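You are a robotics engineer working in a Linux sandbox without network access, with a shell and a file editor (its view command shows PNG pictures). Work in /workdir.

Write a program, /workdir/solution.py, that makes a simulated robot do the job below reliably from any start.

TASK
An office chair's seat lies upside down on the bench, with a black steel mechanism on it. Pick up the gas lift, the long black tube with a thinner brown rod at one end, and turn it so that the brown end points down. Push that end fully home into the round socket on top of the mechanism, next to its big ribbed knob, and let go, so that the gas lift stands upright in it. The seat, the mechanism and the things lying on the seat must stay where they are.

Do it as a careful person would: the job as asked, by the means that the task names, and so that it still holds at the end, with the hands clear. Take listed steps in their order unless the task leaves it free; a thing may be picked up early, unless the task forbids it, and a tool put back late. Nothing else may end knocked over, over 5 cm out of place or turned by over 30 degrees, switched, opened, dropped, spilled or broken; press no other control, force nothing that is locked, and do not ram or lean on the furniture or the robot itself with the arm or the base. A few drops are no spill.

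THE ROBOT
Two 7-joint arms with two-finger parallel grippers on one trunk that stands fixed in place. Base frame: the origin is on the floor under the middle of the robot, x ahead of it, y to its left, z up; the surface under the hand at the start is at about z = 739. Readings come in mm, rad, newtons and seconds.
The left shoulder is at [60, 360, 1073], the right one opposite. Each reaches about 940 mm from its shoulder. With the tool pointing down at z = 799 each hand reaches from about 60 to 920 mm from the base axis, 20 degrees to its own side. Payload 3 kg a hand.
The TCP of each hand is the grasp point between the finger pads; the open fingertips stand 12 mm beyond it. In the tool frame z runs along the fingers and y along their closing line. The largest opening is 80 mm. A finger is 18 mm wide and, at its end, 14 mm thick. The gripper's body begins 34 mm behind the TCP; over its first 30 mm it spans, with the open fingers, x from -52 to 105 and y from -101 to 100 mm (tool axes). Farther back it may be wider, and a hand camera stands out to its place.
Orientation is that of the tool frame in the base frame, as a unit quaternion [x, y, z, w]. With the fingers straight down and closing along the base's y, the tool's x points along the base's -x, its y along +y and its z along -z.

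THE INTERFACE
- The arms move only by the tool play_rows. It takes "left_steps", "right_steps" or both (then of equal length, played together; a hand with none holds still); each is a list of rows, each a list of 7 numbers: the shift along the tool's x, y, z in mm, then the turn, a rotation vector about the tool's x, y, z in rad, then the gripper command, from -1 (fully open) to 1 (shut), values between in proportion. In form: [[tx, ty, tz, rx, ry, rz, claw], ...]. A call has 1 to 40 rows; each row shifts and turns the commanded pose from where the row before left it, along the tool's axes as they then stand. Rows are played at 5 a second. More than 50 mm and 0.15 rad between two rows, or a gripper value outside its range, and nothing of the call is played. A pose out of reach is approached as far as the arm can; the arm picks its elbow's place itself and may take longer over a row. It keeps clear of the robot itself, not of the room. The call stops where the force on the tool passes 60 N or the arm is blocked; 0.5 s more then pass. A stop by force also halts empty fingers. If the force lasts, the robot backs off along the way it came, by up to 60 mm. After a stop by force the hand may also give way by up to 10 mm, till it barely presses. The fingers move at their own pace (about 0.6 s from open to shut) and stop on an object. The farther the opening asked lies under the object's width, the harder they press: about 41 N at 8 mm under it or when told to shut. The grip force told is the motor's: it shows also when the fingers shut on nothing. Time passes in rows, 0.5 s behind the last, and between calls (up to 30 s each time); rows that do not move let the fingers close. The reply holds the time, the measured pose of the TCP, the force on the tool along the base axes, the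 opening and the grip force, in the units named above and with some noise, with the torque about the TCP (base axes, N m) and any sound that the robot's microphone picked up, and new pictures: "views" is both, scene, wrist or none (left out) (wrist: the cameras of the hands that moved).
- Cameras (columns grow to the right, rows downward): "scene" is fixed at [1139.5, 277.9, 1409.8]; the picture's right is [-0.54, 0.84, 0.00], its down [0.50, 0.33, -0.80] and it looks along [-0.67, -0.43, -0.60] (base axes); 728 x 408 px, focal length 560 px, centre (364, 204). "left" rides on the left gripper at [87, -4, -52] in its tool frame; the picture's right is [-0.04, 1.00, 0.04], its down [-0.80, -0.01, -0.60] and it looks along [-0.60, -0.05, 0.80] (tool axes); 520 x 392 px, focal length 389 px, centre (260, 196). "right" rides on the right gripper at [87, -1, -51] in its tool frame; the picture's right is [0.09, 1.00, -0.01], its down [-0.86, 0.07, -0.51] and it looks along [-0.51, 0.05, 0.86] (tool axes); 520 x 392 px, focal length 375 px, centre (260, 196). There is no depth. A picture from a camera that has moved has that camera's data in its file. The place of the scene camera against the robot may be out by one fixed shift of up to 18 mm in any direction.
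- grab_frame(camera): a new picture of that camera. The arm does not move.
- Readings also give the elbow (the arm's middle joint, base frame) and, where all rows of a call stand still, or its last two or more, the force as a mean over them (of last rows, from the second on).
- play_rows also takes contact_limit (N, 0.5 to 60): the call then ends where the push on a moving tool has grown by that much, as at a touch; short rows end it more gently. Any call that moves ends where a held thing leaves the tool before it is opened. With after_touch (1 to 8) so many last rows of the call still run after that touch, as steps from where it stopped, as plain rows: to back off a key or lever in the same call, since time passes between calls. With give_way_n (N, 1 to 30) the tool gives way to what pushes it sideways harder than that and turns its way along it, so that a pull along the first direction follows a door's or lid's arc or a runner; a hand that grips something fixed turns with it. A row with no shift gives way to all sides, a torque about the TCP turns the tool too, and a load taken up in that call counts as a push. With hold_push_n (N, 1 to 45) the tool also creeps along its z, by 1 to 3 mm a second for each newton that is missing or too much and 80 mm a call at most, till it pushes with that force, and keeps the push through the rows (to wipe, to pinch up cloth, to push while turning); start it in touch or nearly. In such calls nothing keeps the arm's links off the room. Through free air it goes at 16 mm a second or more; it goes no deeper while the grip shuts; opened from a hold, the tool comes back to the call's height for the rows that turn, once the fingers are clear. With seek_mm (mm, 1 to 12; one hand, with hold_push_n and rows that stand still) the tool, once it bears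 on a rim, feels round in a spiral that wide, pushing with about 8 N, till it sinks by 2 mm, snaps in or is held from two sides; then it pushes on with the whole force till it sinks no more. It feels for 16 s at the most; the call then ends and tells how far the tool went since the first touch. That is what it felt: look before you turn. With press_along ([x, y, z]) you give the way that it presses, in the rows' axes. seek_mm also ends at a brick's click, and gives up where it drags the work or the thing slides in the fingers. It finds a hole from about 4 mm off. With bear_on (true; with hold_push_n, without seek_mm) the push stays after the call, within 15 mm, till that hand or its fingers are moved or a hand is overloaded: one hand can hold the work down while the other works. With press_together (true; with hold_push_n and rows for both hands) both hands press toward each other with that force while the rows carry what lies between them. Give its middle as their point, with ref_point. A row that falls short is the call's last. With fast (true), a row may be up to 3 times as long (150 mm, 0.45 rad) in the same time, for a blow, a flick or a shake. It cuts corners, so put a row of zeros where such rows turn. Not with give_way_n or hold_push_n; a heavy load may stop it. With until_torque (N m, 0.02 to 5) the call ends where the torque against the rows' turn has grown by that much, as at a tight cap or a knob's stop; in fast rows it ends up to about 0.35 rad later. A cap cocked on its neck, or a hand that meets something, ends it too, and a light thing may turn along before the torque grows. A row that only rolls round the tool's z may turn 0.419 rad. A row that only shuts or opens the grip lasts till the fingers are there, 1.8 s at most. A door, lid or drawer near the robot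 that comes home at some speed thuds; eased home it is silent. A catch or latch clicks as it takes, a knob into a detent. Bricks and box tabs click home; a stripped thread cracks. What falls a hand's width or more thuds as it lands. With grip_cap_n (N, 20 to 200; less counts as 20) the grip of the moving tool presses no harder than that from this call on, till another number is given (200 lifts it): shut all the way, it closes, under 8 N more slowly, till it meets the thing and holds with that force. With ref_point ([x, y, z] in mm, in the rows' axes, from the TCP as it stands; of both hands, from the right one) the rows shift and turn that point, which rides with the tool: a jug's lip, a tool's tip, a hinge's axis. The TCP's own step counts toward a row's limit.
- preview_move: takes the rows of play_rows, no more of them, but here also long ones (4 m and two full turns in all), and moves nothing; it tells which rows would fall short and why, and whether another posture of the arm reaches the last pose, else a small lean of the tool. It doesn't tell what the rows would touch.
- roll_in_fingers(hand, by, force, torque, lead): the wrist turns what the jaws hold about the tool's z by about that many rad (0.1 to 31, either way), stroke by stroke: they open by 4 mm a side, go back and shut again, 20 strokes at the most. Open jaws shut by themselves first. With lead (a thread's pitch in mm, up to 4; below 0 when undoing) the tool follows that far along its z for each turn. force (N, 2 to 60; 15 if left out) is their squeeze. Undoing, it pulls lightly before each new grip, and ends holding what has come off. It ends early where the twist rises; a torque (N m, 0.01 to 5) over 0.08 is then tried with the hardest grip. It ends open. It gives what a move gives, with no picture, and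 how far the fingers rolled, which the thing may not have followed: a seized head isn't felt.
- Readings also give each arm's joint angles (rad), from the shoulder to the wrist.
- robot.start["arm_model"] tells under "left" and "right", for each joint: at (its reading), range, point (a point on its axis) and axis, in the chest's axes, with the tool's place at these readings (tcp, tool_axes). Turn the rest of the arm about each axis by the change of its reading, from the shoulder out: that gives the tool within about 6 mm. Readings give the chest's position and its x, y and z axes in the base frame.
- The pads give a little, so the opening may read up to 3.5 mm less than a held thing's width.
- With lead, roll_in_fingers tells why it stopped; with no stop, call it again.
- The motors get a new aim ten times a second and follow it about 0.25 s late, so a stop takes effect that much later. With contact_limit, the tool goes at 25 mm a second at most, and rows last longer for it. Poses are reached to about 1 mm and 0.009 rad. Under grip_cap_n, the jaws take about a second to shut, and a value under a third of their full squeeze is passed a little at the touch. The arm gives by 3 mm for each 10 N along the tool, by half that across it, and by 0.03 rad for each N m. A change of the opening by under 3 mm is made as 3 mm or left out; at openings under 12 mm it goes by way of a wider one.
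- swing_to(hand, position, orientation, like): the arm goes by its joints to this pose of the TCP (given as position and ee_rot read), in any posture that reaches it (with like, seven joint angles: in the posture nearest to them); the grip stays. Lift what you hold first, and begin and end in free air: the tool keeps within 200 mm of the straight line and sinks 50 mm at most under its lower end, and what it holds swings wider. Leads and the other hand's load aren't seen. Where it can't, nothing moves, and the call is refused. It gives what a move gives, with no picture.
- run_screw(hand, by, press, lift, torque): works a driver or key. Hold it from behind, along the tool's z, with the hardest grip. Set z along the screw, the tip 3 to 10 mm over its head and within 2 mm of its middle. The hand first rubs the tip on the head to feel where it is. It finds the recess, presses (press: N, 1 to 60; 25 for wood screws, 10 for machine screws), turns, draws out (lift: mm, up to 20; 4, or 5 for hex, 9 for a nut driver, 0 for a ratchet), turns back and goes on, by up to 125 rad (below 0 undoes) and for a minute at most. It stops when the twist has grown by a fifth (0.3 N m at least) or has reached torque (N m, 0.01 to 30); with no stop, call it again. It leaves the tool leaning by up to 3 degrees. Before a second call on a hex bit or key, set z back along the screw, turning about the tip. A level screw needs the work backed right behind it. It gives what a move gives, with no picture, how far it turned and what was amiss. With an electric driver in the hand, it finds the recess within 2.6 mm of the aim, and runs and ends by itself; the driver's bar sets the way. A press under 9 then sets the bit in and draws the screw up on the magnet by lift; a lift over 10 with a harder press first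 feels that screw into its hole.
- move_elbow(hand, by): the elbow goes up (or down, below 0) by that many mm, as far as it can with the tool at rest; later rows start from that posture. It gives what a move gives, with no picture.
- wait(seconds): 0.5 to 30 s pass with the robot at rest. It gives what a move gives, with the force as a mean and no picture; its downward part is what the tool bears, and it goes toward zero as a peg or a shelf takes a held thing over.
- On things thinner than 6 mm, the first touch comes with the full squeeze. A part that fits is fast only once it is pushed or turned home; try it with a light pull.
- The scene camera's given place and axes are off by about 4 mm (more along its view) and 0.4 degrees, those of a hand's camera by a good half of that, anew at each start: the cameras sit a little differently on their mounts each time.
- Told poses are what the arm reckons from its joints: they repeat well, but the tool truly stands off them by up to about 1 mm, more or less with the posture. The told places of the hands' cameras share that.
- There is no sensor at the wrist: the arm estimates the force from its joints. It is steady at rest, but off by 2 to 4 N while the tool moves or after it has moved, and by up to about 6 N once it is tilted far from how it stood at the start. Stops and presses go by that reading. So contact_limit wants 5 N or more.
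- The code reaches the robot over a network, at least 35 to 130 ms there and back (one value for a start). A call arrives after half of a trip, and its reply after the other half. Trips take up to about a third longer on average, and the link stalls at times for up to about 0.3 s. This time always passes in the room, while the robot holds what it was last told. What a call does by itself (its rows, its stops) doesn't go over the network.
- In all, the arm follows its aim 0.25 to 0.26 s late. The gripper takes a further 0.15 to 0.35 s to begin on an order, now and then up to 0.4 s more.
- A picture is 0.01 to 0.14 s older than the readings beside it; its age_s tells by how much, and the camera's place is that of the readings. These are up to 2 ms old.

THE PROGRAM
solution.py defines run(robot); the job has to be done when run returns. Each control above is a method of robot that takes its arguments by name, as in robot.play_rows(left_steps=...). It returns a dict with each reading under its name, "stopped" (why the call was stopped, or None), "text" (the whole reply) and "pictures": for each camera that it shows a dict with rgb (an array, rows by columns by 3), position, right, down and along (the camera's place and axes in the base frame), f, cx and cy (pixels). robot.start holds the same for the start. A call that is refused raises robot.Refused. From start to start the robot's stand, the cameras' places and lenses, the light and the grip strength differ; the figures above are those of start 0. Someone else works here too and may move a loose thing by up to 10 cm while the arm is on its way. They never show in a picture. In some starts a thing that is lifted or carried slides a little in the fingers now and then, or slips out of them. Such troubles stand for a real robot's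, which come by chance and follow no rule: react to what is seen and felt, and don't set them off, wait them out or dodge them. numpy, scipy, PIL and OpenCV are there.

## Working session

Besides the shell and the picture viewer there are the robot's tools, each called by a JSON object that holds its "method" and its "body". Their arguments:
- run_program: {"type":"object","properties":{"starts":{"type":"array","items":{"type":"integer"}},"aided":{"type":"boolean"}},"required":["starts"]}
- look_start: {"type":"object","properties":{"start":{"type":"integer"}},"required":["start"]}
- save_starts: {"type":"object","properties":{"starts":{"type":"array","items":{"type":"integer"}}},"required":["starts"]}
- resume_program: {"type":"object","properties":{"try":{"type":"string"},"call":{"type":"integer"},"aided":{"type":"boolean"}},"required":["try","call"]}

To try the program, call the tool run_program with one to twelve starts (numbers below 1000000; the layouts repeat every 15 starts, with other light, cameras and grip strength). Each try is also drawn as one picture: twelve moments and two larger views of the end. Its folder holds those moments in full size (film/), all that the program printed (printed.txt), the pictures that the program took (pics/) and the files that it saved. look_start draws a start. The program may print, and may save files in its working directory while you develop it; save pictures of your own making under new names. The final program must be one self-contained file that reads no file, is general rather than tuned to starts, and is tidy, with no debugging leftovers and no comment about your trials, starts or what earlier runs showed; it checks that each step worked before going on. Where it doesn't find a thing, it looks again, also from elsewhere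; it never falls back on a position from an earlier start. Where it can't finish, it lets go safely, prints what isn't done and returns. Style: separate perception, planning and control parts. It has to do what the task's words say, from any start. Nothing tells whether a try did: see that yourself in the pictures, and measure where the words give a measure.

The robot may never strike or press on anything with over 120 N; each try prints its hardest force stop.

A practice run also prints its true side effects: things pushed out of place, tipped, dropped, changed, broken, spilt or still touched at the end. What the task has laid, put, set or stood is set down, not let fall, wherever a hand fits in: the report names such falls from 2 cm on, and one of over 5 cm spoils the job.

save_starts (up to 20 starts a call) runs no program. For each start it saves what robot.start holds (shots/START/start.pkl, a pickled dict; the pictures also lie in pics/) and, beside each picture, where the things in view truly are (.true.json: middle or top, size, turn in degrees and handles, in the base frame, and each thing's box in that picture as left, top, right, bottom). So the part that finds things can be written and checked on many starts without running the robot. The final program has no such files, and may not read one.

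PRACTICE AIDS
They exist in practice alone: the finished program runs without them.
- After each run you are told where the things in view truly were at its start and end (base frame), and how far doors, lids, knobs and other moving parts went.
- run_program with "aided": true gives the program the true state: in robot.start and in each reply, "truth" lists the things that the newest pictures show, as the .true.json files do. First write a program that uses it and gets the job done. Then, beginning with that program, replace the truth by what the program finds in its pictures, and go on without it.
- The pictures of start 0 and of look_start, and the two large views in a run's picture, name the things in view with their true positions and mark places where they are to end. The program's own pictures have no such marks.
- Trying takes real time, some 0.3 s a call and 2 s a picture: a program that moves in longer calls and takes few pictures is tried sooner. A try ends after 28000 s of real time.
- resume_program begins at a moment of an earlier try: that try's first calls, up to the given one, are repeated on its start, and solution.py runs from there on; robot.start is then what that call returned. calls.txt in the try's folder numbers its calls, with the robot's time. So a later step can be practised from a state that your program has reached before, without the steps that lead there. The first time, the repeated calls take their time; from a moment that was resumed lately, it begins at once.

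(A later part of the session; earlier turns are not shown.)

```bash
cd /workdir && cat src/a_head.py src/b_perception.py
```

```text
"""Stand an office chair's gas lift, brown end down, in the socket of the seat mechanism.

Both hand cameras survey the bench. One hand grips the black tube, turns it upright and, if the socket is
beyond its reach, passes it to the other. The free hand watches rod and socket from two sides to line them
up. The rod is lowered by feel, pushed home, checked and released.

Parts: geometry, perception, planning, control, the job. Units: mm, rad, N; base frame unless noted.
"""
from contextlib import suppress
from copy import copy
from dataclasses import dataclass
from itertools import combinations, permutations, product

import cv2
import numpy as np
from scipy.spatial.transform import Rotation

# Shape of the gas lift at scale 1, as stations along its axis from the tip of the brown rod.
ROD_END, BAND, TAPER, LENGTH = 162.0, 170.0, 330.0, 380.0
ROD_RADIUS, TUBE_RADIUS = 14.0, 25.0
PROFILE = ((0.0, 40.0, ROD_END, ROD_END + 0.1, TAPER, LENGTH),
           (12.1, ROD_RADIUS, ROD_RADIUS, TUBE_RADIUS, TUBE_RADIUS, 22.5))

# Shape of the mechanism at scale 1, measured from the middle of the socket's mouth.
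SOCKET_RADIUS, SOCKET_DEPTH = 14.2, 30.0
KNOB_DISTANCE, KNOB_RADIUS, KNOB_RIM, KNOB_HEIGHT = 86.0, 26.0, 26.0, 40.0
LEVER_REACH, SEAT_DEPTH = 290.0, 85.0

# Where the gas lift is gripped, and the tilts up to which it counts as standing and as upright.
BALANCE_STATION, PUSHING_STATION, PASSING_STATION, HIGH_STATION = 198.0, 210.0, 258.0, 316.0
END_STATIONS = (30.0, 335.0)
STANDING_TILT, UPRIGHT_TILT = 0.5, 0.08

# Heights of the rod's tip over the socket's mouth, and where it is aimed, try by try.
CARRY_HEIGHT, ARRIVAL_HEIGHT, HOVER_HEIGHT = -4.0, 38.0, 28.0
AIM_OFFSETS = ((0.0, 0.0), (0.0, 0.0), (1.5, 0.0), (-1.5, 0.0), (0.0, 1.5), (0.0, -1.5))

# How far the gas lift is raised before it is turned, and drawn along its axis meanwhile if the arm's reach asks for it.
LIFT_OFF, PULLS = 15.0, (0.0, 50.0, 100.0, 170.0)

# How far from the socket the tip turns on its way round the knob, and on its way round the lever's end.
KNOB_DETOUR, LEVER_DETOUR = 140.0, 145.0

# Camera places and aims for the survey, from a shoulder: ahead, towards the other arm, up.
SURVEY_EYES = ((280.0, 220.0, 210.0), (350.0, 90.0, 300.0), (280.0, -40.0, 210.0))
SURVEY_TARGETS = ((640.0, 260.0, -280.0), (450.0, 260.0, -330.0), (700.0, -50.0, -280.0))
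WATCH_RANGE, WATCH_DIP = 380.0, 0.72

FULL_OPENING, FINGERTIP, PAD_GIVE = 80.0, 12.0, 1.0
LEAST_WEIGHT, TOUCH_FORCE, PUSH_FORCES = 4.0, 8.0, (25.0, 35.0, 45.0)

# The job is given up after so many setbacks in all, or so many like ones in a row.
MOST_SETBACKS, MOST_REPEATS = 20, 6


class Trouble(Exception):
    """A step did not work; the message tells which."""


class NoRoom(Trouble):
    """Something next to the tube keeps the fingers from going round it."""


# ======================================================================================================
# Geometry
# ======================================================================================================

UP = np.array([0.0, 0.0, 1.0])


def norm(v):
    return np.linalg.norm(v, axis=-1)


def unit(v):
    v = np.asarray(v, float)
    return v / np.maximum(norm(v), 1e-9)[..., None]


def across(v, axis=UP):
    """The part of v that is square to a unit axis."""
    return v - axis * (v @ axis)


def angle_between(a, b):
    return float(np.arccos(np.clip(unit(a) @ unit(b), -1.0, 1.0)))


def azimuth(v):
    return float(np.arctan2(v[1], v[0]))


def heading(yaw, dip=0.0):
    """Unit vector with the given azimuth that points below the level by dip."""
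    return np.array([np.cos(yaw) * np.cos(dip), np.sin(yaw) * np.cos(dip), -np.sin(dip)])


def rotation(vector):
    return Rotation.from_rotvec(vector).as_matrix()


def rotation_vector(matrix):
    return Rotation.from_matrix(matrix).as_rotvec()


def rotation_onto(a, b):
    """The shortest rotation that takes direction a to direction b."""
    return rotation(unit(np.cross(a, b)) * angle_between(a, b))


def axes_from(z, x):
    """Rotation matrix with the given z axis and its x axis as near to x as can be."""
    z = unit(z)
    x = unit(across(np.asarray(x, float), z))
    return np.column_stack([x, np.cross(z, x), z])


@dataclass(frozen=True)
class Pose:
    position: np.ndarray
    axes: np.ndarray

    def __matmul__(self, other):
        return Pose(self.place(other.position), self.axes @ other.axes)

    def inverse(self):
        return Pose(-self.position @ self.axes, self.axes.T)

    def place(self, points):
        return self.position + np.asarray(points, float) @ self.axes.T

    def shifted(self, by):
        return Pose(self.position + by, self.axes)

    def backed(self, by):
        """This tool pose, drawn back along the fingers."""
        return self.shifted(-by * self.axes[:, 2])

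    def at_height(self, z):
        return self.shifted(UP * (z - self.position[2]))



# ======================================================================================================
# Perception
# ======================================================================================================

class View:
    """A picture with its camera, and maps of it that don't depend on exposure or colour cast."""

    def __init__(self, picture):
        axes = np.column_stack([picture[name] for name in ("right", "down", "along")])
        self.pose = Pose(np.array(picture["position"], float), Rotation.from_matrix(axes).as_matrix())
        self.pivot = self.eye
        self.focal = picture["f"]
        self.centre = np.array([picture["cx"], picture["cy"]]) - 0.5
        rgb = np.asarray(picture["rgb"], np.float32)
        self.size = np.array(rgb.shape[1::-1])
        grey = cv2.GaussianBlur(rgb.mean(axis=2), (0, 0), 0.7)
        self.grey = grey / max(float(np.median(grey)), 1.0)
        tint = -np.diff(np.log(cv2.GaussianBlur(rgb, (0, 0), 1.1) + 8.0), axis=2)
        tint -= np.median(tint, axis=(0, 1))
        self.brown = np.clip(cv2.GaussianBlur(tint, (0, 0), 0.8).min(axis=2) / 0.1, 0.0, 1.0)
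        self.shades = np.dstack([2.0 * np.sqrt(self.grey), tint]).astype(np.float32)

    def pinned(self, seen, place):
        """This view, shifted so that what it shows at one point lies at a place. Near there it is exact."""
        view = copy(self)
        view.pose, view.pivot = self.pose.shifted(place - seen), place
        return view

    @property
    def eye(self):
        return self.pose.position

    def depth(self, points):
        return (points - self.eye) @ self.pose.axes[:, 2]

    def pixels_per_mm(self, points):
        return self.focal / np.maximum(self.depth(points), 20.0)

    def project(self, points):
        return self.centre + ((points - self.eye) @ self.pose.axes[:, :2]) * self.pixels_per_mm(points)[..., None]

    def shows(self, points, border=3):
        pixels = self.project(points)
        return (self.depth(points) > 20.0) & np.all((pixels > border) & (pixels < self.size - border), axis=-1)

    def rays(self, pixels):
        return unit((pixels - self.centre) / self.focal @ self.pose.axes[:, :2].T + self.pose.axes[:, 2])

    def sample(self, image, points):
        """Values of one of this view's maps at an array of points in space."""
        pixels = self.project(points).reshape(len(points), -1, 2).astype(np.float32)
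        values = cv2.remap(image, pixels, None, cv2.INTER_LINEAR, borderMode=cv2.BORDER_REPLICATE)
        return values.reshape(points.shape[:-1] + image.shape[2:])

    def error_at(self, point):
        """How far off, across its line of sight, this view may place a point."""
        return 0.1 + 0.005 * norm(point - self.pivot)


@dataclass(frozen=True)
class Sighting:
    """What one view tells of a shape: linear equations in its values, and how well it matched (0 to 1)."""
    equations: list
    support: float


def solve(equations):
    """Least squares over equations (coefficients, value, error)."""
    coefficients, values, errors = (np.array(column, float) for column in zip(*equations))
    return np.linalg.lstsq(coefficients / errors[:, None], values / errors, rcond=None)[0]


def refine(shape, views, reaches, **spread):
    """Fit a shape to the views, searching within each reach (mm) in turn. Gives it and its supports."""
    prior = shape.prior(**spread)
    for reach in reaches:
        sightings = [shape.sighting(view, reach) for view in views]
        shape = shape.from_values(solve(prior + [e for s in sightings if s.support > shape.SEEN for e in s.equations]))
    return shape, np.array([sighting.support for sighting in sightings])


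@dataclass(frozen=True)
class GasLift:
    """Its six values are the tip and the axis times the scale."""
    tip: np.ndarray
    axis: np.ndarray
    scale: float = 1.0

    SEEN = 0.3      # the least support of a sighting that counts
    PIECE = 14.0    # the length over which edges are averaged
    EDGE = 0.005    # the change of shade, per pixel, of a faint edge

    @staticmethod
    def from_values(values):
        return GasLift(values[:3], unit(values[3:]), float(np.clip(norm(values[3:]), 0.75, 1.3)))

    def point(self, station):
        return self.tip + np.multiply.outer(np.asarray(station) * self.scale, self.axis)

    def radius(self, station):
        return np.interp(station, *PROFILE) * self.scale

    def station(self, point):
        return float((point - self.tip) @ self.axis) / self.scale

    def tilt(self):
        return angle_between(self.axis, UP)

    def placed(self, pose):
        return GasLift(pose.place(self.tip), pose.axes @ self.axis, self.scale)

    def gap(self, other):
        """The largest distance between like points of two gas lifts."""
        return float(norm(self.point([0.0, LENGTH]) - other.point([0.0, LENGTH])).max())

    @staticmethod
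    def on_plane(station, normal, point, error):
        return np.r_[normal, station * normal], normal @ point, error

    def prior(self, station=BAND, shift=30.0, slide=30.0, turn=0.2, rescale=0.06):
        """Equations that keep a fit near this gas lift: its point at one station, its axis and its scale."""
        ways = axes_from(self.axis, np.eye(3)[np.argmin(np.abs(self.axis))]).T
        places = [self.on_plane(station, way, self.point(station), e) for way, e in zip(ways, (shift, shift, slide))]
        spans = [(np.r_[0.0 * way, way], way @ self.axis * self.scale, e) for way, e in zip(ways, (turn, turn, rescale))]
        return places + spans

    def facing(self, view):
        """The distance from the axis to the eye, the direction to it, and the direction across both."""
        to_eye = across(view.eye - self.tip, self.axis)
        return max(norm(to_eye), 2.0 * TUBE_RADIUS), unit(to_eye), np.cross(self.axis, unit(to_eye))

    def visible_pieces(self, view):
        """The stations of the pieces whose both flanks a view shows, and their apparent half widths."""
        distance, _, side = self.facing(view)
        hidden = max(self.station(view.eye) - ROD_END, 0.0) / distance * TUBE_RADIUS
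        stations = np.r_[np.arange(10.0, ROD_END - 10.0 - hidden, self.PIECE), np.arange(BAND + 20.0, LENGTH - 10.0, self.PIECE)]
        widths = self.radius(stations) / np.sqrt(1.0 - (self.radius(stations) / distance) ** 2)
        shown = view.shows(self.point(stations) + np.multiply.outer([widths, -widths], side)).all(axis=0)
        return stations[shown], widths[shown]

    def piece_evidence(self, view, station, widths, shifts):
        """For each trial width and sideways shift of a piece: how well it has two flanks, and a brown middle.

        Only sharp edges in pairs count, because a highlight is stronger than either flank."""
        offsets = np.arange(shifts[0] - 2.0 * widths[-1], shifts[-1] + 2.0 * widths[-1], shifts[1] - shifts[0])
        strip = self.point(station + self.PIECE * np.linspace(-0.5, 0.5, 12))[:, None] + np.outer(offsets, self.facing(view)[2])
        pixel = 1.0 / view.pixels_per_mm(self.point(station))
        slope = norm(np.gradient(view.sample(view.shades, strip).mean(axis=0), offsets, axis=0)) * pixel
        around = np.interp(offsets + max(1.5 * pixel, 1.0) * np.array([[-1.0], [1.0]]), offsets, slope).mean(axis=0)
        sharp = np.maximum(slope - around, 1e-5)
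        left, right = (np.interp(shifts + sign * widths[:, None], offsets, sharp) for sign in (-1.0, 1.0))
        flanks = 1.0 / (1.0 + self.EDGE / left + self.EDGE / right)
        if station > ROD_END:
            return flanks, 0.0 * shifts
        brown = view.sample(view.brown, strip).mean(axis=0)
        inside, left, right = (np.interp(shifts + widths.mean() * np.array(at)[:, None], offsets, brown).mean(axis=0)
                               for at in ((-0.7, -0.35, 0.0, 0.35, 0.7), (-1.7, -1.3), (1.3, 1.7)))
        return flanks, inside - np.maximum(left, right)

    def sighting(self, view, reach):
        """Try every straight course within reach (mm) to either side, at several widths."""
        stations, widths = self.visible_pieces(view)
        if len(stations) < 4:
            return Sighting([], 0.0)
        shifts = np.linspace(-reach, reach, 41 + 2 * int(reach))
        factors = np.linspace(0.9, 1.1, 17)
        flanks, brown = map(np.array, zip(*(self.piece_evidence(view, station, width * factors, shifts)
                                            for station, width in zip(stations, widths))))
        share = (stations - stations[0]) / (stations[-1] - stations[0])
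        first, last = np.indices((len(shifts), len(shifts))).reshape(2, -1)
        courses = np.rint(np.outer(1.0 - share, first) + np.outer(share, last)).astype(int)
        totals = sum(score[:, course] for score, course in zip(flanks + brown[:, None], courses))
        factor, best = np.unravel_index(np.argmax(totals), totals.shape)
        pieces, course = np.arange(len(stations)), courses[:, best]

        support = flanks[pieces, factor, course].mean()
        on_rod = stations < 0.75 * ROD_END
        if on_rod.sum() > 2:
            support = np.sqrt(support * max(brown[pieces, course][on_rod].mean(), 0.0))

        distance, near, side = self.facing(view)
        ends = self.point(stations[[0, -1]]) + np.outer(shifts[course[[0, -1]]], side)
        normal, axis = unit(np.cross(*(ends - view.eye))), unit(ends[1] - ends[0])
        sideways = [self.on_plane(s, normal, view.eye, view.error_at(end)) for s, end in zip(stations[[0, -1]], ends)]
        by_width = (np.r_[near, stations.mean() * near + distance / factors[factor] / self.scale * self.axis],
                    near @ view.eye, distance * (0.02 + 0.08 / view.pixels_per_mm(ends).max()))
        seen = GasLift(ends[0] - axis * stations[0] * self.scale, axis, self.scale)
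        return Sighting(sideways + [by_width] + seen.landmarks(view, 2.0 * reach + 6.0), float(support))

    def landmarks(self, view, reach):
        """Equations from where, along the axis, a view shows the rod's brown tip and the tube's brown band."""
        _, near, side = self.facing(view)
        shifts = np.arange(-reach - 15.0, reach + 15.0, 0.5)
        equations = []
        for station, arc, pattern in ((0.0, 0.6, ((-6, -1), (-2, -1), (2, 1), (6, 1))),
                                      (BAND, 1.2, ((-11, -1), (-1, 1), (1, 1), (9, -1)))):
            turns = np.linspace(-arc, arc, 13)
            spokes = (np.outer(np.cos(turns), near) + np.outer(np.sin(turns), side)) * self.radius(station)
            arcs = self.point(station + shifts)[:, None] + spokes
            brown = view.sample(view.brown, arcs).mean(axis=1)
            match = sum(sign * np.interp(shifts + at, shifts, brown) for at, sign in pattern) / 2.0
            match = np.convolve(match, np.ones(9) / 9.0, "same") * (np.abs(shifts) < reach)
            mark = arcs[np.argmax(match), len(turns) // 2]
            if match.max() > 0.2 and view.shows(mark, border=10):
                equations.append(self.on_plane(station, unit(np.cross(side, mark - view.eye)),
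                                               view.eye - near * self.radius(station), 2.0 + view.error_at(mark)))
        return equations


def best_ring(view, middle, radii, reach, step, dark_inside):
    """The level ring that best follows edges, with its centre reach[0] to reach[1] mm from middle.

    Gives its centre, its radius and how well it matched (0 to 1)."""
    def plane(extent):
        offsets = step * np.arange(-np.ceil(extent / step) - 2, np.ceil(extent / step) + 3)
        return offsets + 1j * offsets[:, None]

    def place(spots):
        return middle + np.stack([spots.real, spots.imag, 0.0 * spots.real], axis=-1)

    spots, spokes = plane(reach[1] + radii.max()), plane(radii.max())
    pixel = 1.0 / view.pixels_per_mm(middle)
    patch = cv2.GaussianBlur(view.sample(view.grey, place(spots)), (0, 0), 0.5 * pixel / step)
    slope = (np.gradient(patch, axis=1) + 1j * np.gradient(patch, axis=0)) * pixel / step
    order = 1 if dark_inside else 2
    field = np.exp(1j * order * np.angle(slope)) * np.abs(slope) / (np.abs(slope) + 0.03)
    allowed = (np.abs(spots) >= reach[0]) & (np.abs(spots) <= reach[1])
    matches = []
    for radius in radii:
        weight = np.exp(-((np.abs(spokes) - radius) / step) ** 2)
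        ring = np.exp(1j * order * np.angle(spokes)) * weight / weight.sum()
        matches.append(allowed * sum(cv2.filter2D(part(field).astype(np.float32), -1, part(ring).astype(np.float32))
                                     for part in (np.real, np.imag)))
    size, row, column = np.unravel_index(np.argmax(matches), np.shape(matches))
    return place(spots[row, column]), radii[size], float(matches[size][row, column])


@dataclass(frozen=True)
class Socket:
    """Its four values are the middle of the mouth and the scale."""
    mouth: np.ndarray
    scale: float = 1.0

    SEEN = 0.45     # the least support of a sighting that counts
    BLUR = 0.6      # by so many pixels the dark mouth looks smaller than it is

    @staticmethod
    def from_values(values):
        return Socket(values[:3], float(np.clip(values[3], 0.75, 1.3)))

    def prior(self, shift=30.0, rise=30.0, rescale=0.06):
        return list(zip(np.eye(4), np.r_[self.mouth, self.scale], (shift, shift, rise, rescale)))

    def sighting(self, view, reach):
        if not view.shows(self.mouth, border=10):
            return Sighting([], 0.0)
        blur = self.BLUR / view.pixels_per_mm(self.mouth)
        radii = SOCKET_RADIUS * self.scale * np.linspace(0.88, 1.12, 9) - blur
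        mouth, radius, support = best_ring(view, self.mouth, radii, (0.0, reach), 0.3 + 0.02 * reach, True)
        ray, distance = unit(mouth - view.eye), norm(mouth - view.eye)
        equations = [(np.r_[way, 0.0], way @ mouth, view.error_at(mouth)) for way in axes_from(ray, [1.0, 0.0, 1.0]).T[:2]]
        range_error = distance * (0.02 + 0.03 / view.pixels_per_mm(mouth))
        by_size = np.r_[ray, -distance * SOCKET_RADIUS / (radius + blur)], ray @ view.eye, range_error
        return Sighting(equations + [by_size], support)

    def knob_sightings(self, views):
        """The middle of the knob's round top, from each view that shows it next to this socket."""
        radii = KNOB_RADIUS * self.scale * np.linspace(0.9, 1.1, 5)
        reach = KNOB_DISTANCE * self.scale * np.array([0.85, 1.15])
        rings = [best_ring(view, self.mouth + UP * KNOB_RIM * self.scale, radii, reach, 1.4, False)
                 for view in views if view.shows(self.mouth)]
        return [middle for middle, _, support in rings if support > 0.55]

    def may_have_moved_to(self, place):
        return norm(across(place - self.mouth)) < 150.0 and abs(place[2] - self.mouth[2]) < 35.0

    def depth_of(self, lift):
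        """How far the rod's tip is under the mouth, as a share of the socket's depth."""
        return (self.mouth[2] - lift.tip[2]) / (SOCKET_DEPTH * lift.scale)

    def bears(self, lift):
        """Whether the gas lift stands upright on this socket. How deep is not asked: a hidden tip can't be placed."""
        return norm(across(lift.tip - self.mouth)) < SOCKET_RADIUS and lift.tilt() < UPRIGHT_TILT and self.depth_of(lift) > -0.5


def brown_streaks(view):
    """Rays to the two ends of each longish brown patch."""
    mask = cv2.morphologyEx((view.brown > 0.55).astype(np.uint8), cv2.MORPH_CLOSE, np.ones((3, 3)))
    count, labels, stats, _ = cv2.connectedComponentsWithStats(cv2.morphologyEx(mask, cv2.MORPH_OPEN, np.ones((5, 5))))
    streaks = []
    for label in 1 + np.argsort(-stats[1:count, cv2.CC_STAT_AREA])[:14]:
        pixels = np.argwhere(labels == label)[:, ::-1].astype(float)
        middle = pixels.mean(axis=0)
        variances, directions = np.linalg.eigh(np.cov(pixels.T))
        if len(pixels) > 80 and variances[1] > 2.5 * variances[0]:
            ends = np.percentile((pixels - middle) @ directions[:, 1], [3, 97])
            streaks.append(view.rays(middle + np.outer(ends, directions[:, 1])))
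    return streaks


def streak_in_space(eyes, streaks):
    """The two ends of a streak seen from several eyes, or None if the sightings don't agree."""
    ends = []
    for end in (0, 1):
        planes = unit([np.cross(*streak) for streak in streaks])
        cuts = np.cross(planes, [streak[end] for streak in streaks])
        normals = np.vstack([planes, 0.12 * cuts])
        levels = np.sum(normals * np.vstack([eyes, eyes]), axis=1)
        point = np.linalg.lstsq(normals, levels, rcond=None)[0]
        ranges = [(point - eye) @ streak[end] for eye, streak in zip(eyes, streaks)]
        if norm(normals @ point - levels) > 6.0 or min(ranges) < 80.0 or max(ranges) > 1400.0:
            return None
        ends.append(point)
    return ends


def colour_match(lift, views):
    """How much browner the views are along a gas lift's rod than along its tube."""
    rod, tube = lift.point(np.linspace((10.0, BAND + 20.0), (ROD_END - 10.0, LENGTH - 20.0), 12).T)
    return sum(sign * np.mean(view.sample(view.brown, part) * view.shows(part))
               for view in views for part, sign in ((rod, 1.0), (tube, -1.0)))


def gas_lift_guesses(views):
    """Gas lifts along the brown streaks that two views agree on, the likeliest and no two alike."""
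    guesses = []
    for (first, streaks_a), (second, streaks_b) in combinations([(v, brown_streaks(v)) for v in views], 2):
        if norm(first.eye - second.eye) < 60.0:
            continue
        for a, b, order in product(streaks_a, streaks_b, (1, -1)):
            ends = streak_in_space([first.eye, second.eye], [a, b[::order]])
            if ends and 60.0 < norm(ends[1] - ends[0]) < 230.0:
                guesses += [GasLift(tip, unit(other - tip)) for tip, other in (ends, ends[::-1])]

    distinct = []
    for guess in sorted(guesses, key=lambda lift: -colour_match(lift, views)):
        if len(distinct) < 16 and all(guess.gap(other) > 40.0 for other in distinct):
            distinct.append(guess)
    return distinct


def find_gas_lift(views, least_support):
    """The best match for the gas lift in any pose, if at least two views show it that well; else None."""
    def fit(guess):
        lift, supports = refine(guess, views, (20.0, 12.0, 8.0))
        pieces = np.array([len(lift.visible_pieces(view)[0]) for view in views])
        return (0.85 < lift.scale < 1.17) * supports ** 4 @ pieces, np.sum((supports > least_support) & (pieces > 7)), lift

    def best(fits):
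        return max(fits, key=lambda entry: entry[0], default=(0.0, 0, None))

    score, good_views, lift = first = best(map(fit, gas_lift_guesses(views)))
    if score:
        end_for_end = GasLift(lift.point(ROD_END), -lift.axis)
        score, good_views, lift = best([first, fit(end_for_end)])
    return lift if score and good_views > 1 else None


def dark_mouths(view):
    """Dark patches that look like a level circle, each as the way from the eye to a mouth of scale 1."""
    found = []
    for level in (0.22, 0.3, 0.4, 0.55, 0.15):
        contours, _ = cv2.findContours((view.grey < level).astype(np.uint8), cv2.RETR_LIST, cv2.CHAIN_APPROX_NONE)
        for contour in contours:
            if not 25.0 < -cv2.contourArea(contour, oriented=True) < 6000.0:
                continue
            rays = view.rays(contour[:, 0].astype(float))
            if rays[:, 2].max() > -0.25:
                continue
            flat = rays[:, :2] / -rays[:, 2:]
            middle = np.linalg.lstsq(np.c_[2.0 * flat, np.ones(len(flat))], np.sum(flat ** 2, axis=1), rcond=None)[0][:2]
            radii = norm(flat - middle) + 0.5 / (view.focal * -rays[:, 2])
            way = np.r_[middle, -1.0] * SOCKET_RADIUS / radii.mean()
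            if radii.std() < 0.1 * radii.mean() and norm(way) < 1500.0 \
                    and all(angle_between(way, other) > 0.01 for other in found):
                sizes = SOCKET_RADIUS * np.linspace(0.8, 1.4, 13)
                mouth, radius, support = best_ring(view, view.eye + way, sizes, (0.0, 4.0), 0.7, True)
                if support > Socket.SEEN:
                    found.append((mouth - view.eye) * SOCKET_RADIUS / (radius + Socket.BLUR / view.pixels_per_mm(mouth)))
    return found


def find_socket(views, known):
    """The socket next to its knob, from at least two views, or None. If it is known already, it must be near there."""
    tried, best, best_score = [], None, 0.0
    for (first, mouths_a), (second, mouths_b) in combinations([(v, dark_mouths(v)) for v in views], 2):
        for a, b in product(mouths_a, mouths_b):
            scales = np.linalg.lstsq(np.column_stack([a, -b]), second.eye - first.eye, rcond=None)[0]
            mouth = first.eye + a * scales[0]
            if norm(second.eye + b * scales[1] - mouth) > 12.0 or np.abs(scales - 1.0).max() > 0.25 \
                    or angle_between(a, b) < 0.12 or any(norm(mouth - other) < 20.0 for other in tried) \
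                    or (known and not known.may_have_moved_to(mouth)):
                continue
            tried.append(mouth)
            socket, supports = refine(Socket(mouth, float(scales.mean())), views, (14.0, 8.0))
            score, good_views = np.sum(supports ** 4), [view for view, support in zip(views, supports) if support > 0.6]
            if score > best_score and len(socket.knob_sightings(good_views)) > 1:
                best, best_score = socket, score
    return best


def find_knob(socket, views):
    """The middle of the knob's top, from the views in which the socket was found."""
    return np.median(socket.knob_sightings(views), axis=0)


def follow_gas_lift(lift, station, view):
    """The gas lift corrected by one more view, or None if that view doesn't show it about there."""
    free, supports = refine(lift, [view], (16.0, 8.0), station=station, turn=0.03, rescale=0.01)
    allowed = 9.0 + 0.03 * norm(view.eye - lift.point(station))
    band = free.point(BAND) + free.radius(BAND) * free.facing(view)[1]
    marks = len(free.landmarks(view, 15.0))
    shown = supports[0] + 0.05 * marks > 0.6 and (marks or not view.shows(band, border=35))
    if not shown or norm(across(free.point(station) - lift.point(station))) > allowed:
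        return None
    return refine(lift, [view], (16.0, 6.0), station=station, shift=4.0, slide=5.0, turn=0.02, rescale=0.015)[0]


def between_pads(lift, tool, width):
    """The gas lift in the frame of a tool that has shut on it: the pads centre it and measure its scale."""
    seen, in_plane = lift.placed(tool.inverse()), np.array([1.0, 0.0, 1.0])
    station, axis = lift.station(tool.position), unit(seen.axis * in_plane)
    scale = float(lift.scale * (width + PAD_GIVE) / (2.0 * lift.radius(station)))
    return GasLift(seen.point(station) * in_plane - station * scale * axis, axis, scale)


def locate_held(lift, station, views):
    """The gas lift that was held at a station, but may have slid down or swung in the fingers since."""
    def fit(guess, pivot, shift):
        return refine(guess, views, (25.0, 10.0, 4.0), station=pivot, shift=shift, rescale=0.005)

    slides = np.arange(0.0, LENGTH - station + 25.0, 50.0)
    best, supports = max((fit(GasLift(lift.point(-slide), lift.axis, lift.scale), station + slide, 3.0) for slide in slides),
                         key=lambda entry: entry[1].sum())
    if np.sum(supports > 0.55) > 1:
        return best
    found = find_gas_lift(views, 0.57)
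    if found is None:
        raise Trouble("the gas lift is not to be seen in the hand")
    return fit(GasLift(found.tip, found.axis, lift.scale), BAND, 30.0)[0]


def locate_together(socket, lift, station, views):
    """The socket, and the gas lift that is held at a station, as the same views show them.

    Each view is pinned to the socket first, so that the camera's error cancels between the two."""
    socket, supports = refine(socket, views, (16.0, 8.0), shift=10.0, rise=3.0, rescale=0.05)
    if supports.min() < 0.6:
        socket = find_socket(views, socket)
    if socket is None:
        raise Trouble("the socket is not to be seen")
    views = [view.pinned(refine(socket, [view], (8.0, 2.0), rise=0.01)[0].mouth, socket.mouth) for view in views]
    return socket, locate_held(lift, station, views)


def check_gas_lift(lift, views):
    """The gas lift as the views show it very near the given one, or None."""
    lift, supports = refine(lift, views, (12.0, 5.0), station=0.0, shift=3.0, slide=5.0, rescale=0.005)
    return lift if supports.min() > 0.5 else None
```

```bash
cd /workdir && cat src/c_planning.py src/d_control.py
```

```text
# ======================================================================================================
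# Planning
# ======================================================================================================

@dataclass(frozen=True)
class Build:
    """What planning needs to know of an arm. inward is the sign of y that points to the other arm."""
    shoulder: np.ndarray
    inward: float
    camera: Pose

    def viewing_pose(self, eye, target):
        along = unit(target - eye)
        return Pose(eye, axes_from(along, np.cross(UP, along))) @ self.camera.inverse()

    def from_shoulder(self, offset):
        return self.shoulder + np.array([1.0, self.inward, 1.0]) * offset

    def rest_pose(self):
        return Pose(self.from_shoulder([370.0, 0.0, 180.0]), axes_from(-UP, [-1.0, 0.0, 0.0]))

    def lookouts(self, target):
        """Three poses above the near side of the bench that look at a target."""
        return [self.viewing_pose(self.from_shoulder(eye), target) for eye in SURVEY_EYES]

    def beyond(self, pose):
        """A pose a little farther out. If the arm reaches that too, its elbow won't lock straight."""
        return pose.shifted(20.0 * unit(pose.position - self.shoulder))

    def level_yaws(self, point):
        """Ways for level fingers to point at a place. Straight out from the shoulder the wrist would lock."""
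        return azimuth(point - self.shoulder) + self.inward * np.radians([48.0, 39.0, 30.0])

    def watch_arcs(self, socket, holder_yaw):
        """Arcs of poses that look at the socket, each well clear of a hand that holds the gas lift over it."""
        for first, last in ((125.0, 175.0), (110.0, 160.0), (97.0, 143.0), (85.0, 125.0), (75.0, 112.0)):
            yaws = holder_yaw + self.inward * np.radians(np.linspace(first, last, 3))
            yield [self.viewing_pose(socket.mouth - WATCH_RANGE * heading(yaw, WATCH_DIP), socket.mouth + 50.0 * UP)
                   for yaw in yaws]


@dataclass(frozen=True)
class Grip:
    """A way to take the gas lift: where along it, from which direction, and from how far to look on the way."""
    station: float
    way: np.ndarray
    stand_offs: tuple
    spare_opening: float

    def pose(self, lift):
        camera_side = lift.axis if self.station > ROD_END else -lift.axis
        return Pose(lift.point(self.station), axes_from(across(self.way, lift.axis), camera_side)).backed(1.0)

    def entry(self, lift):
        """A pose before the grip, higher than the things on the bench and clear of a gas lift that has been moved."""
        return self.pose(lift).backed(230.0).at_height(max(lift.tip[2] + 280.0, lift.point(LENGTH)[2] + 50.0))

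    def opening(self, lift):
        return min(2.0 * lift.radius(self.station) + self.spare_opening, FULL_OPENING)


def side_grip(station, yaw):
    return Grip(station, heading(yaw), (200.0, 120.0, 65.0), FULL_OPENING)


def top_grip(station, lean):
    return Grip(station, unit(lean - UP), (220.0, 130.0, 65.0), 17.0)


def side_towards(lift, point):
    """The level direction across a lying gas lift that faces a point."""
    side = unit(np.cross(lift.axis, UP))
    return side * np.copysign(1.0, side @ (point - lift.tip))


def grips_for(build, lift, socket):
    """Ways to pick the gas lift up, best first.

    A standing one is taken high up, over the things around it. A lying one is taken at its centre of mass,
    with the wrist leaning so that the hand's body clears the seat, or at worst by its near end."""
    if lift.tilt() < STANDING_TILT:
        return [side_grip(HIGH_STATION, yaw) for yaw in build.level_yaws(lift.tip)]
    to_seat = side_towards(lift, socket.mouth)
    outward = unit(across(lift.point(BALANCE_STATION) - build.shoulder))
    near_end = min(END_STATIONS, key=lambda station: norm(lift.point(station) - build.shoulder))
    leans = (0.18 * to_seat, 0.35 * to_seat, 0.0 * to_seat, 0.5 * outward)
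    return [top_grip(BALANCE_STATION, lean) for lean in leans] + [top_grip(near_end, 0.35 * outward)]


def rolling_strokes(lift, socket, count):
    """Where shut fingertips bear on top of a lying tube, stroke by stroke, and their shift away from the seat.

    The tube rolls half as far as the fingertips go."""
    shift = -36.0 * side_towards(lift, socket.mouth)
    pose = Pose(lift.point(BALANCE_STATION), axes_from(across(-UP, lift.axis), lift.axis))
    on_top = pose.backed(lift.radius(BALANCE_STATION) + FINGERTIP)
    return [on_top.shifted(stroke * shift / 2.0) for stroke in range(count)], shift


def holding_pose(held, tip, axis, way):
    """The tool pose, with the fingers pointing a way, that puts the held gas lift (in the tool's frame) at a place."""
    axes = axes_from(axis, way) @ axes_from(held.axis, [0.0, 0.0, 1.0]).T
    return Pose(tip - axes @ held.tip, axes)


def upright_pose(held, tip, yaw):
    return holding_pose(held, tip, UP, heading(yaw))


def straightened(held, pose):
    """This pose, turned on the spot so that the held gas lift is upright."""
    return Pose(pose.position, rotation_onto(held.placed(pose).axis, UP) @ pose.axes)


def clearing_shift(lift, socket, pull=0.0):
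    """The level shift that draws a gas lift along its axis by pull, and its tip out from under the seat's lever."""
    outward = across(lift.tip + pull * lift.axis - socket.mouth)
    under_lever = lift.tilt() > STANDING_TILT and socket.mouth[2] - lift.tip[2] > SEAT_DEPTH * lift.scale
    return pull * across(lift.axis) + under_lever * max(LEVER_REACH * lift.scale + 40.0 - norm(outward), 0.0) * unit(outward)


def righting_path(held, pose, socket, yaw, pull):
    """Tip the gas lift up about its tip.

    It stays low and over the strip where it lay, so that it can't fall far or off the bench."""
    lift = held.placed(pose)
    wrist_over_seat = unit(across(lift.tip - socket.mouth)) @ heading(yaw) > 0.5
    draw = clearing_shift(lift, socket, pull) + (70.0 if wrist_over_seat else 10.0) * UP
    tilt = rotation_vector(rotation_onto(lift.axis, UP))
    roll = rotation_vector((rotation(tilt) @ pose.axes).T @ upright_pose(held, lift.tip, yaw).axes)
    path = []
    for share in np.linspace(0.0, 1.0, 7)[1:]:
        axes = rotation(share * tilt) @ pose.axes @ rotation(share * roll)
        path.append(Pose(lift.tip + min(2.0 * share, 1.0) * draw - axes @ held.tip, axes))
    return path


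def raised(held, pose, socket):
    """The pose straight over this one at which the tip is high enough to be carried."""
    return pose.shifted(max(socket.mouth[2] + CARRY_HEIGHT - held.placed(pose).tip[2], 0.0) * UP)


def hoisting_path(held, pose, socket):
    """Clear of the lever and straight up, for an arm that can only turn the gas lift in free air."""
    clear = pose.shifted(clearing_shift(held.placed(pose), socket))
    return [clear, raised(held, clear, socket).shifted(KNOB_HEIGHT * UP)]


def returning_path(held, pose, socket, yaw):
    """The way back down to just over the pose at which the gas lift was picked up."""
    path = [pose.shifted(LIFT_OFF * UP)]
    if held.placed(pose).tilt() > STANDING_TILT:
        path += righting_path(held, path[0], socket, yaw, 0.0)
    return [raised(held, path[-1], socket)] + path[::-1]


def carrying_paths(held, tip, socket, knob, yaw):
    """Ways from where the tip is to over the socket, best first. They rise only on their last leg.

    The tip is lower than the knob, so it has to go round that. It had better go round the lever too,
    because a load that came down on its paddle would tip the mechanism."""
    seat = Pose(socket.mouth + CARRY_HEIGHT * UP, axes_from(UP, knob - socket.mouth))
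    to_knob, to_lever, _ = seat.inverse().place(tip) / held.scale
    detours = [[(0.0, np.copysign(KNOB_DETOUR, to_lever), 0.0)] if to_knob > 20.0 else []]
    if to_lever > LEVER_REACH and to_knob > -LEVER_DETOUR:
        detours.insert(0, [(-LEVER_DETOUR, LEVER_REACH + 30.0, 0.0)])
    return [[upright_pose(held, seat.place(held.scale * np.array(corner)), yaw) for corner in detour]
            + [upright_pose(held, socket.mouth + ARRIVAL_HEIGHT * UP, yaw)] for detour in detours]


def hovering_path(held, pose, hover):
    """Up until the tip is clear, across and upright, and down until the tip is at the hovering place."""
    tip, goal = held.placed(pose).tip, upright_pose(held, hover, azimuth(pose.axes[:, 2]))
    height = max(tip[2], hover[2] + (KNOB_HEIGHT if norm(across(hover - tip)) > 30.0 else 0.0))
    return [pose.shifted((height - tip[2]) * UP), goal.shifted((height - hover[2]) * UP), goal]


def insertion_path(build, held, socket, yaw):
    """The way over and into the socket, with some room to spare for corrections."""
    mouth = socket.mouth + 20.0 * unit(across(socket.mouth - build.shoulder))
    return [upright_pose(held, mouth + height * UP, yaw) for height in (2.0 * ARRIVAL_HEIGHT, -2.0 * SOCKET_DEPTH)]


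def meeting_place(socket):
    """Where the rod's tip hangs while both hands can reach the tube."""
    return np.array([600.0, 0.0, socket.mouth[2] + CARRY_HEIGHT])


# ======================================================================================================
# Control
# ======================================================================================================

class Link:
    """The robot, with its newest readings and all the sounds heard so far."""

    def __init__(self, robot):
        self.robot = robot
        self.readings = dict(robot.start)
        self.sounds = ""

    def call(self, control, **arguments):
        try:
            reply = getattr(self.robot, control)(**arguments)
        except self.robot.Refused as refusal:
            raise Trouble(f"the robot refused {control}: {refusal}") from refusal
        self.readings.update(reply)
        self.sounds += str(reply.get("heard") or "")
        return reply


class Hand:
    FAST, CARRY, SLOW, CREEP = (45.0, 0.14), (28.0, 0.1), (10.0, 0.04), (5.0, 0.03)    # mm and rad a row

    def __init__(self, link, side):
        self.link, self.side = link, side
        self.claw = -1.0
        self.grip_opening = None    # the opening that frees the tube, while the fingers are at or around it
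        start = link.readings
        shoulder = start["chest position"] + np.array(start["arm_model"][side]["point"][0]) @ start["chest axes"]
        self.build = Build(shoulder, -np.sign(shoulder[1]), self.pose.inverse() @ View(start["pictures"][side]).pose)
        self.easy_posture = self.reading("joint angles")

    def reading(self, name):
        return np.array(self.link.readings[f"{self.side}_{name}"], float)

    @property
    def pose(self):
        return Pose(self.reading("position"), Rotation.from_quat(self.reading("ee_rot")).as_matrix())

    @property
    def yaw(self):
        return azimuth(self.pose.axes[:, 2])

    @property
    def load(self):
        return -self.reading("ft_force")[2]

    def holds_tube(self):
        return self.claw > 0.0 and 1.6 * TUBE_RADIUS < self.reading("grip_width") < 2.4 * TUBE_RADIUS

    def look(self):
        return View(self.link.call("grab_frame", camera=self.side)["pictures"][self.side])

    def look_from(self, poses):
        views = []
        for pose in poses:
            self.travel(pose)
            views.append(self.look())
        return views

    def still_rows(self, count):
        return [[0.0] * 6 + [self.claw]] * count

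    def rows_through(self, path, pace):
        rows, start = [], self.pose
        for goal in path:
            shift, turn = goal.position - start.position, rotation_vector(start.axes.T @ goal.axes)
            count = int(max(norm(shift) / pace[0], norm(turn) / pace[1])) + 1
            rows += [np.r_[shift @ start.axes @ rotation(turn * i / count) / count, turn / count, self.claw].tolist()
                     for i in range(count)]
            start = goal
        return rows

    def reaches(self, *path):
        rows = self.rows_through(path, (120.0, 0.35))
        return "fall short" not in self.link.call("preview_move", **{f"{self.side}_steps": rows})["text"]

    def play(self, rows, **options):
        """Play rows and tell why they were stopped, or None."""
        held, stopped = self.holds_tube(), None
        for first in range(0, len(rows), 40):
            stopped = self.link.call("play_rows", **{f"{self.side}_steps": rows[first:first + 40]}, **options)["stopped"]
            if held and not self.holds_tube():
                raise Trouble("the gas lift slipped out of the fingers")
            if stopped:
                break
        return stopped

    def move(self, *path, pace=None):
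        pace = pace or (self.CARRY if self.holds_tube() else self.FAST)
        stopped = self.play(self.rows_through(path, pace) + self.still_rows(1))
        if stopped:
            raise Trouble(f"a free move was {stopped}")
        if norm(self.pose.position - path[-1].position) > 15.0:
            raise Trouble("the arm fell short of its goal")

    def shift(self, by):
        """Shift precisely. The tool is not turned, since its orientation is read too coarsely for a long load."""
        goal = self.pose.position + by
        for _ in range(3):
            self.move(self.pose.shifted(goal - self.pose.position), pace=self.SLOW)
            if norm(across(goal - self.pose.position)) < 0.3:
                break

    def swing(self, pose):
        self.link.call("swing_to", hand=self.side, position=pose.position.tolist(),
                       orientation=Rotation.from_matrix(pose.axes).as_quat().tolist(), like=self.easy_posture.tolist())

    def travel(self, pose, *onward):
        """Go to a pose in free air: straight if the joints allow that and the onward path, else by another posture."""
        if self.reaches(pose, *onward):
            self.move(pose)
        else:
            self.swing(pose)

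    def feel_to(self, *path, pace=CREEP):
        """Move slowly along a path, stopping at a touch. Tells whether there was one."""
        return bool(self.play(self.rows_through(path, pace), contact_limit=TOUCH_FORCE))

    def ease_to(self, *path):
        """Go by feel, stopping if anything is touched or the load comes down. Tells whether the hand arrived."""
        return not self.feel_to(*path, pace=self.SLOW)

    def drag(self, by):
        """Shift while the fingertips bear lightly on what they touch."""
        self.play(self.still_rows(3) + self.rows_through([self.pose.shifted(by)], self.CREEP), hold_push_n=TOUCH_FORCE)

    def push_down(self, force):
        self.play(self.still_rows(10), hold_push_n=force, press_along=(-UP @ self.pose.axes).tolist())

    def set_opening(self, opening):
        self.claw = float(1.0 - 2.0 * opening / FULL_OPENING)
        self.play(self.still_rows(3))

    def shut(self):
        self.set_opening(0.0)
        if not self.holds_tube():
            raise Trouble("the fingers did not get hold of the tube")

    def withdraw(self, distance):
        """If the fingers are at the tube, open them and draw them straight back from it, as far as they can go."""
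        if self.grip_opening is not None:
            self.set_opening(self.grip_opening)
            self.grip_opening = None
            self.move(self.pose.backed(60.0), pace=self.SLOW)
            with suppress(Trouble):
                self.move(self.pose.backed(distance - 60.0))

    def rest(self):
        self.travel(self.build.rest_pose())
        if np.abs(self.reading("joint angles") - self.easy_posture).max() > 1.5:
            self.swing(self.build.rest_pose())
```

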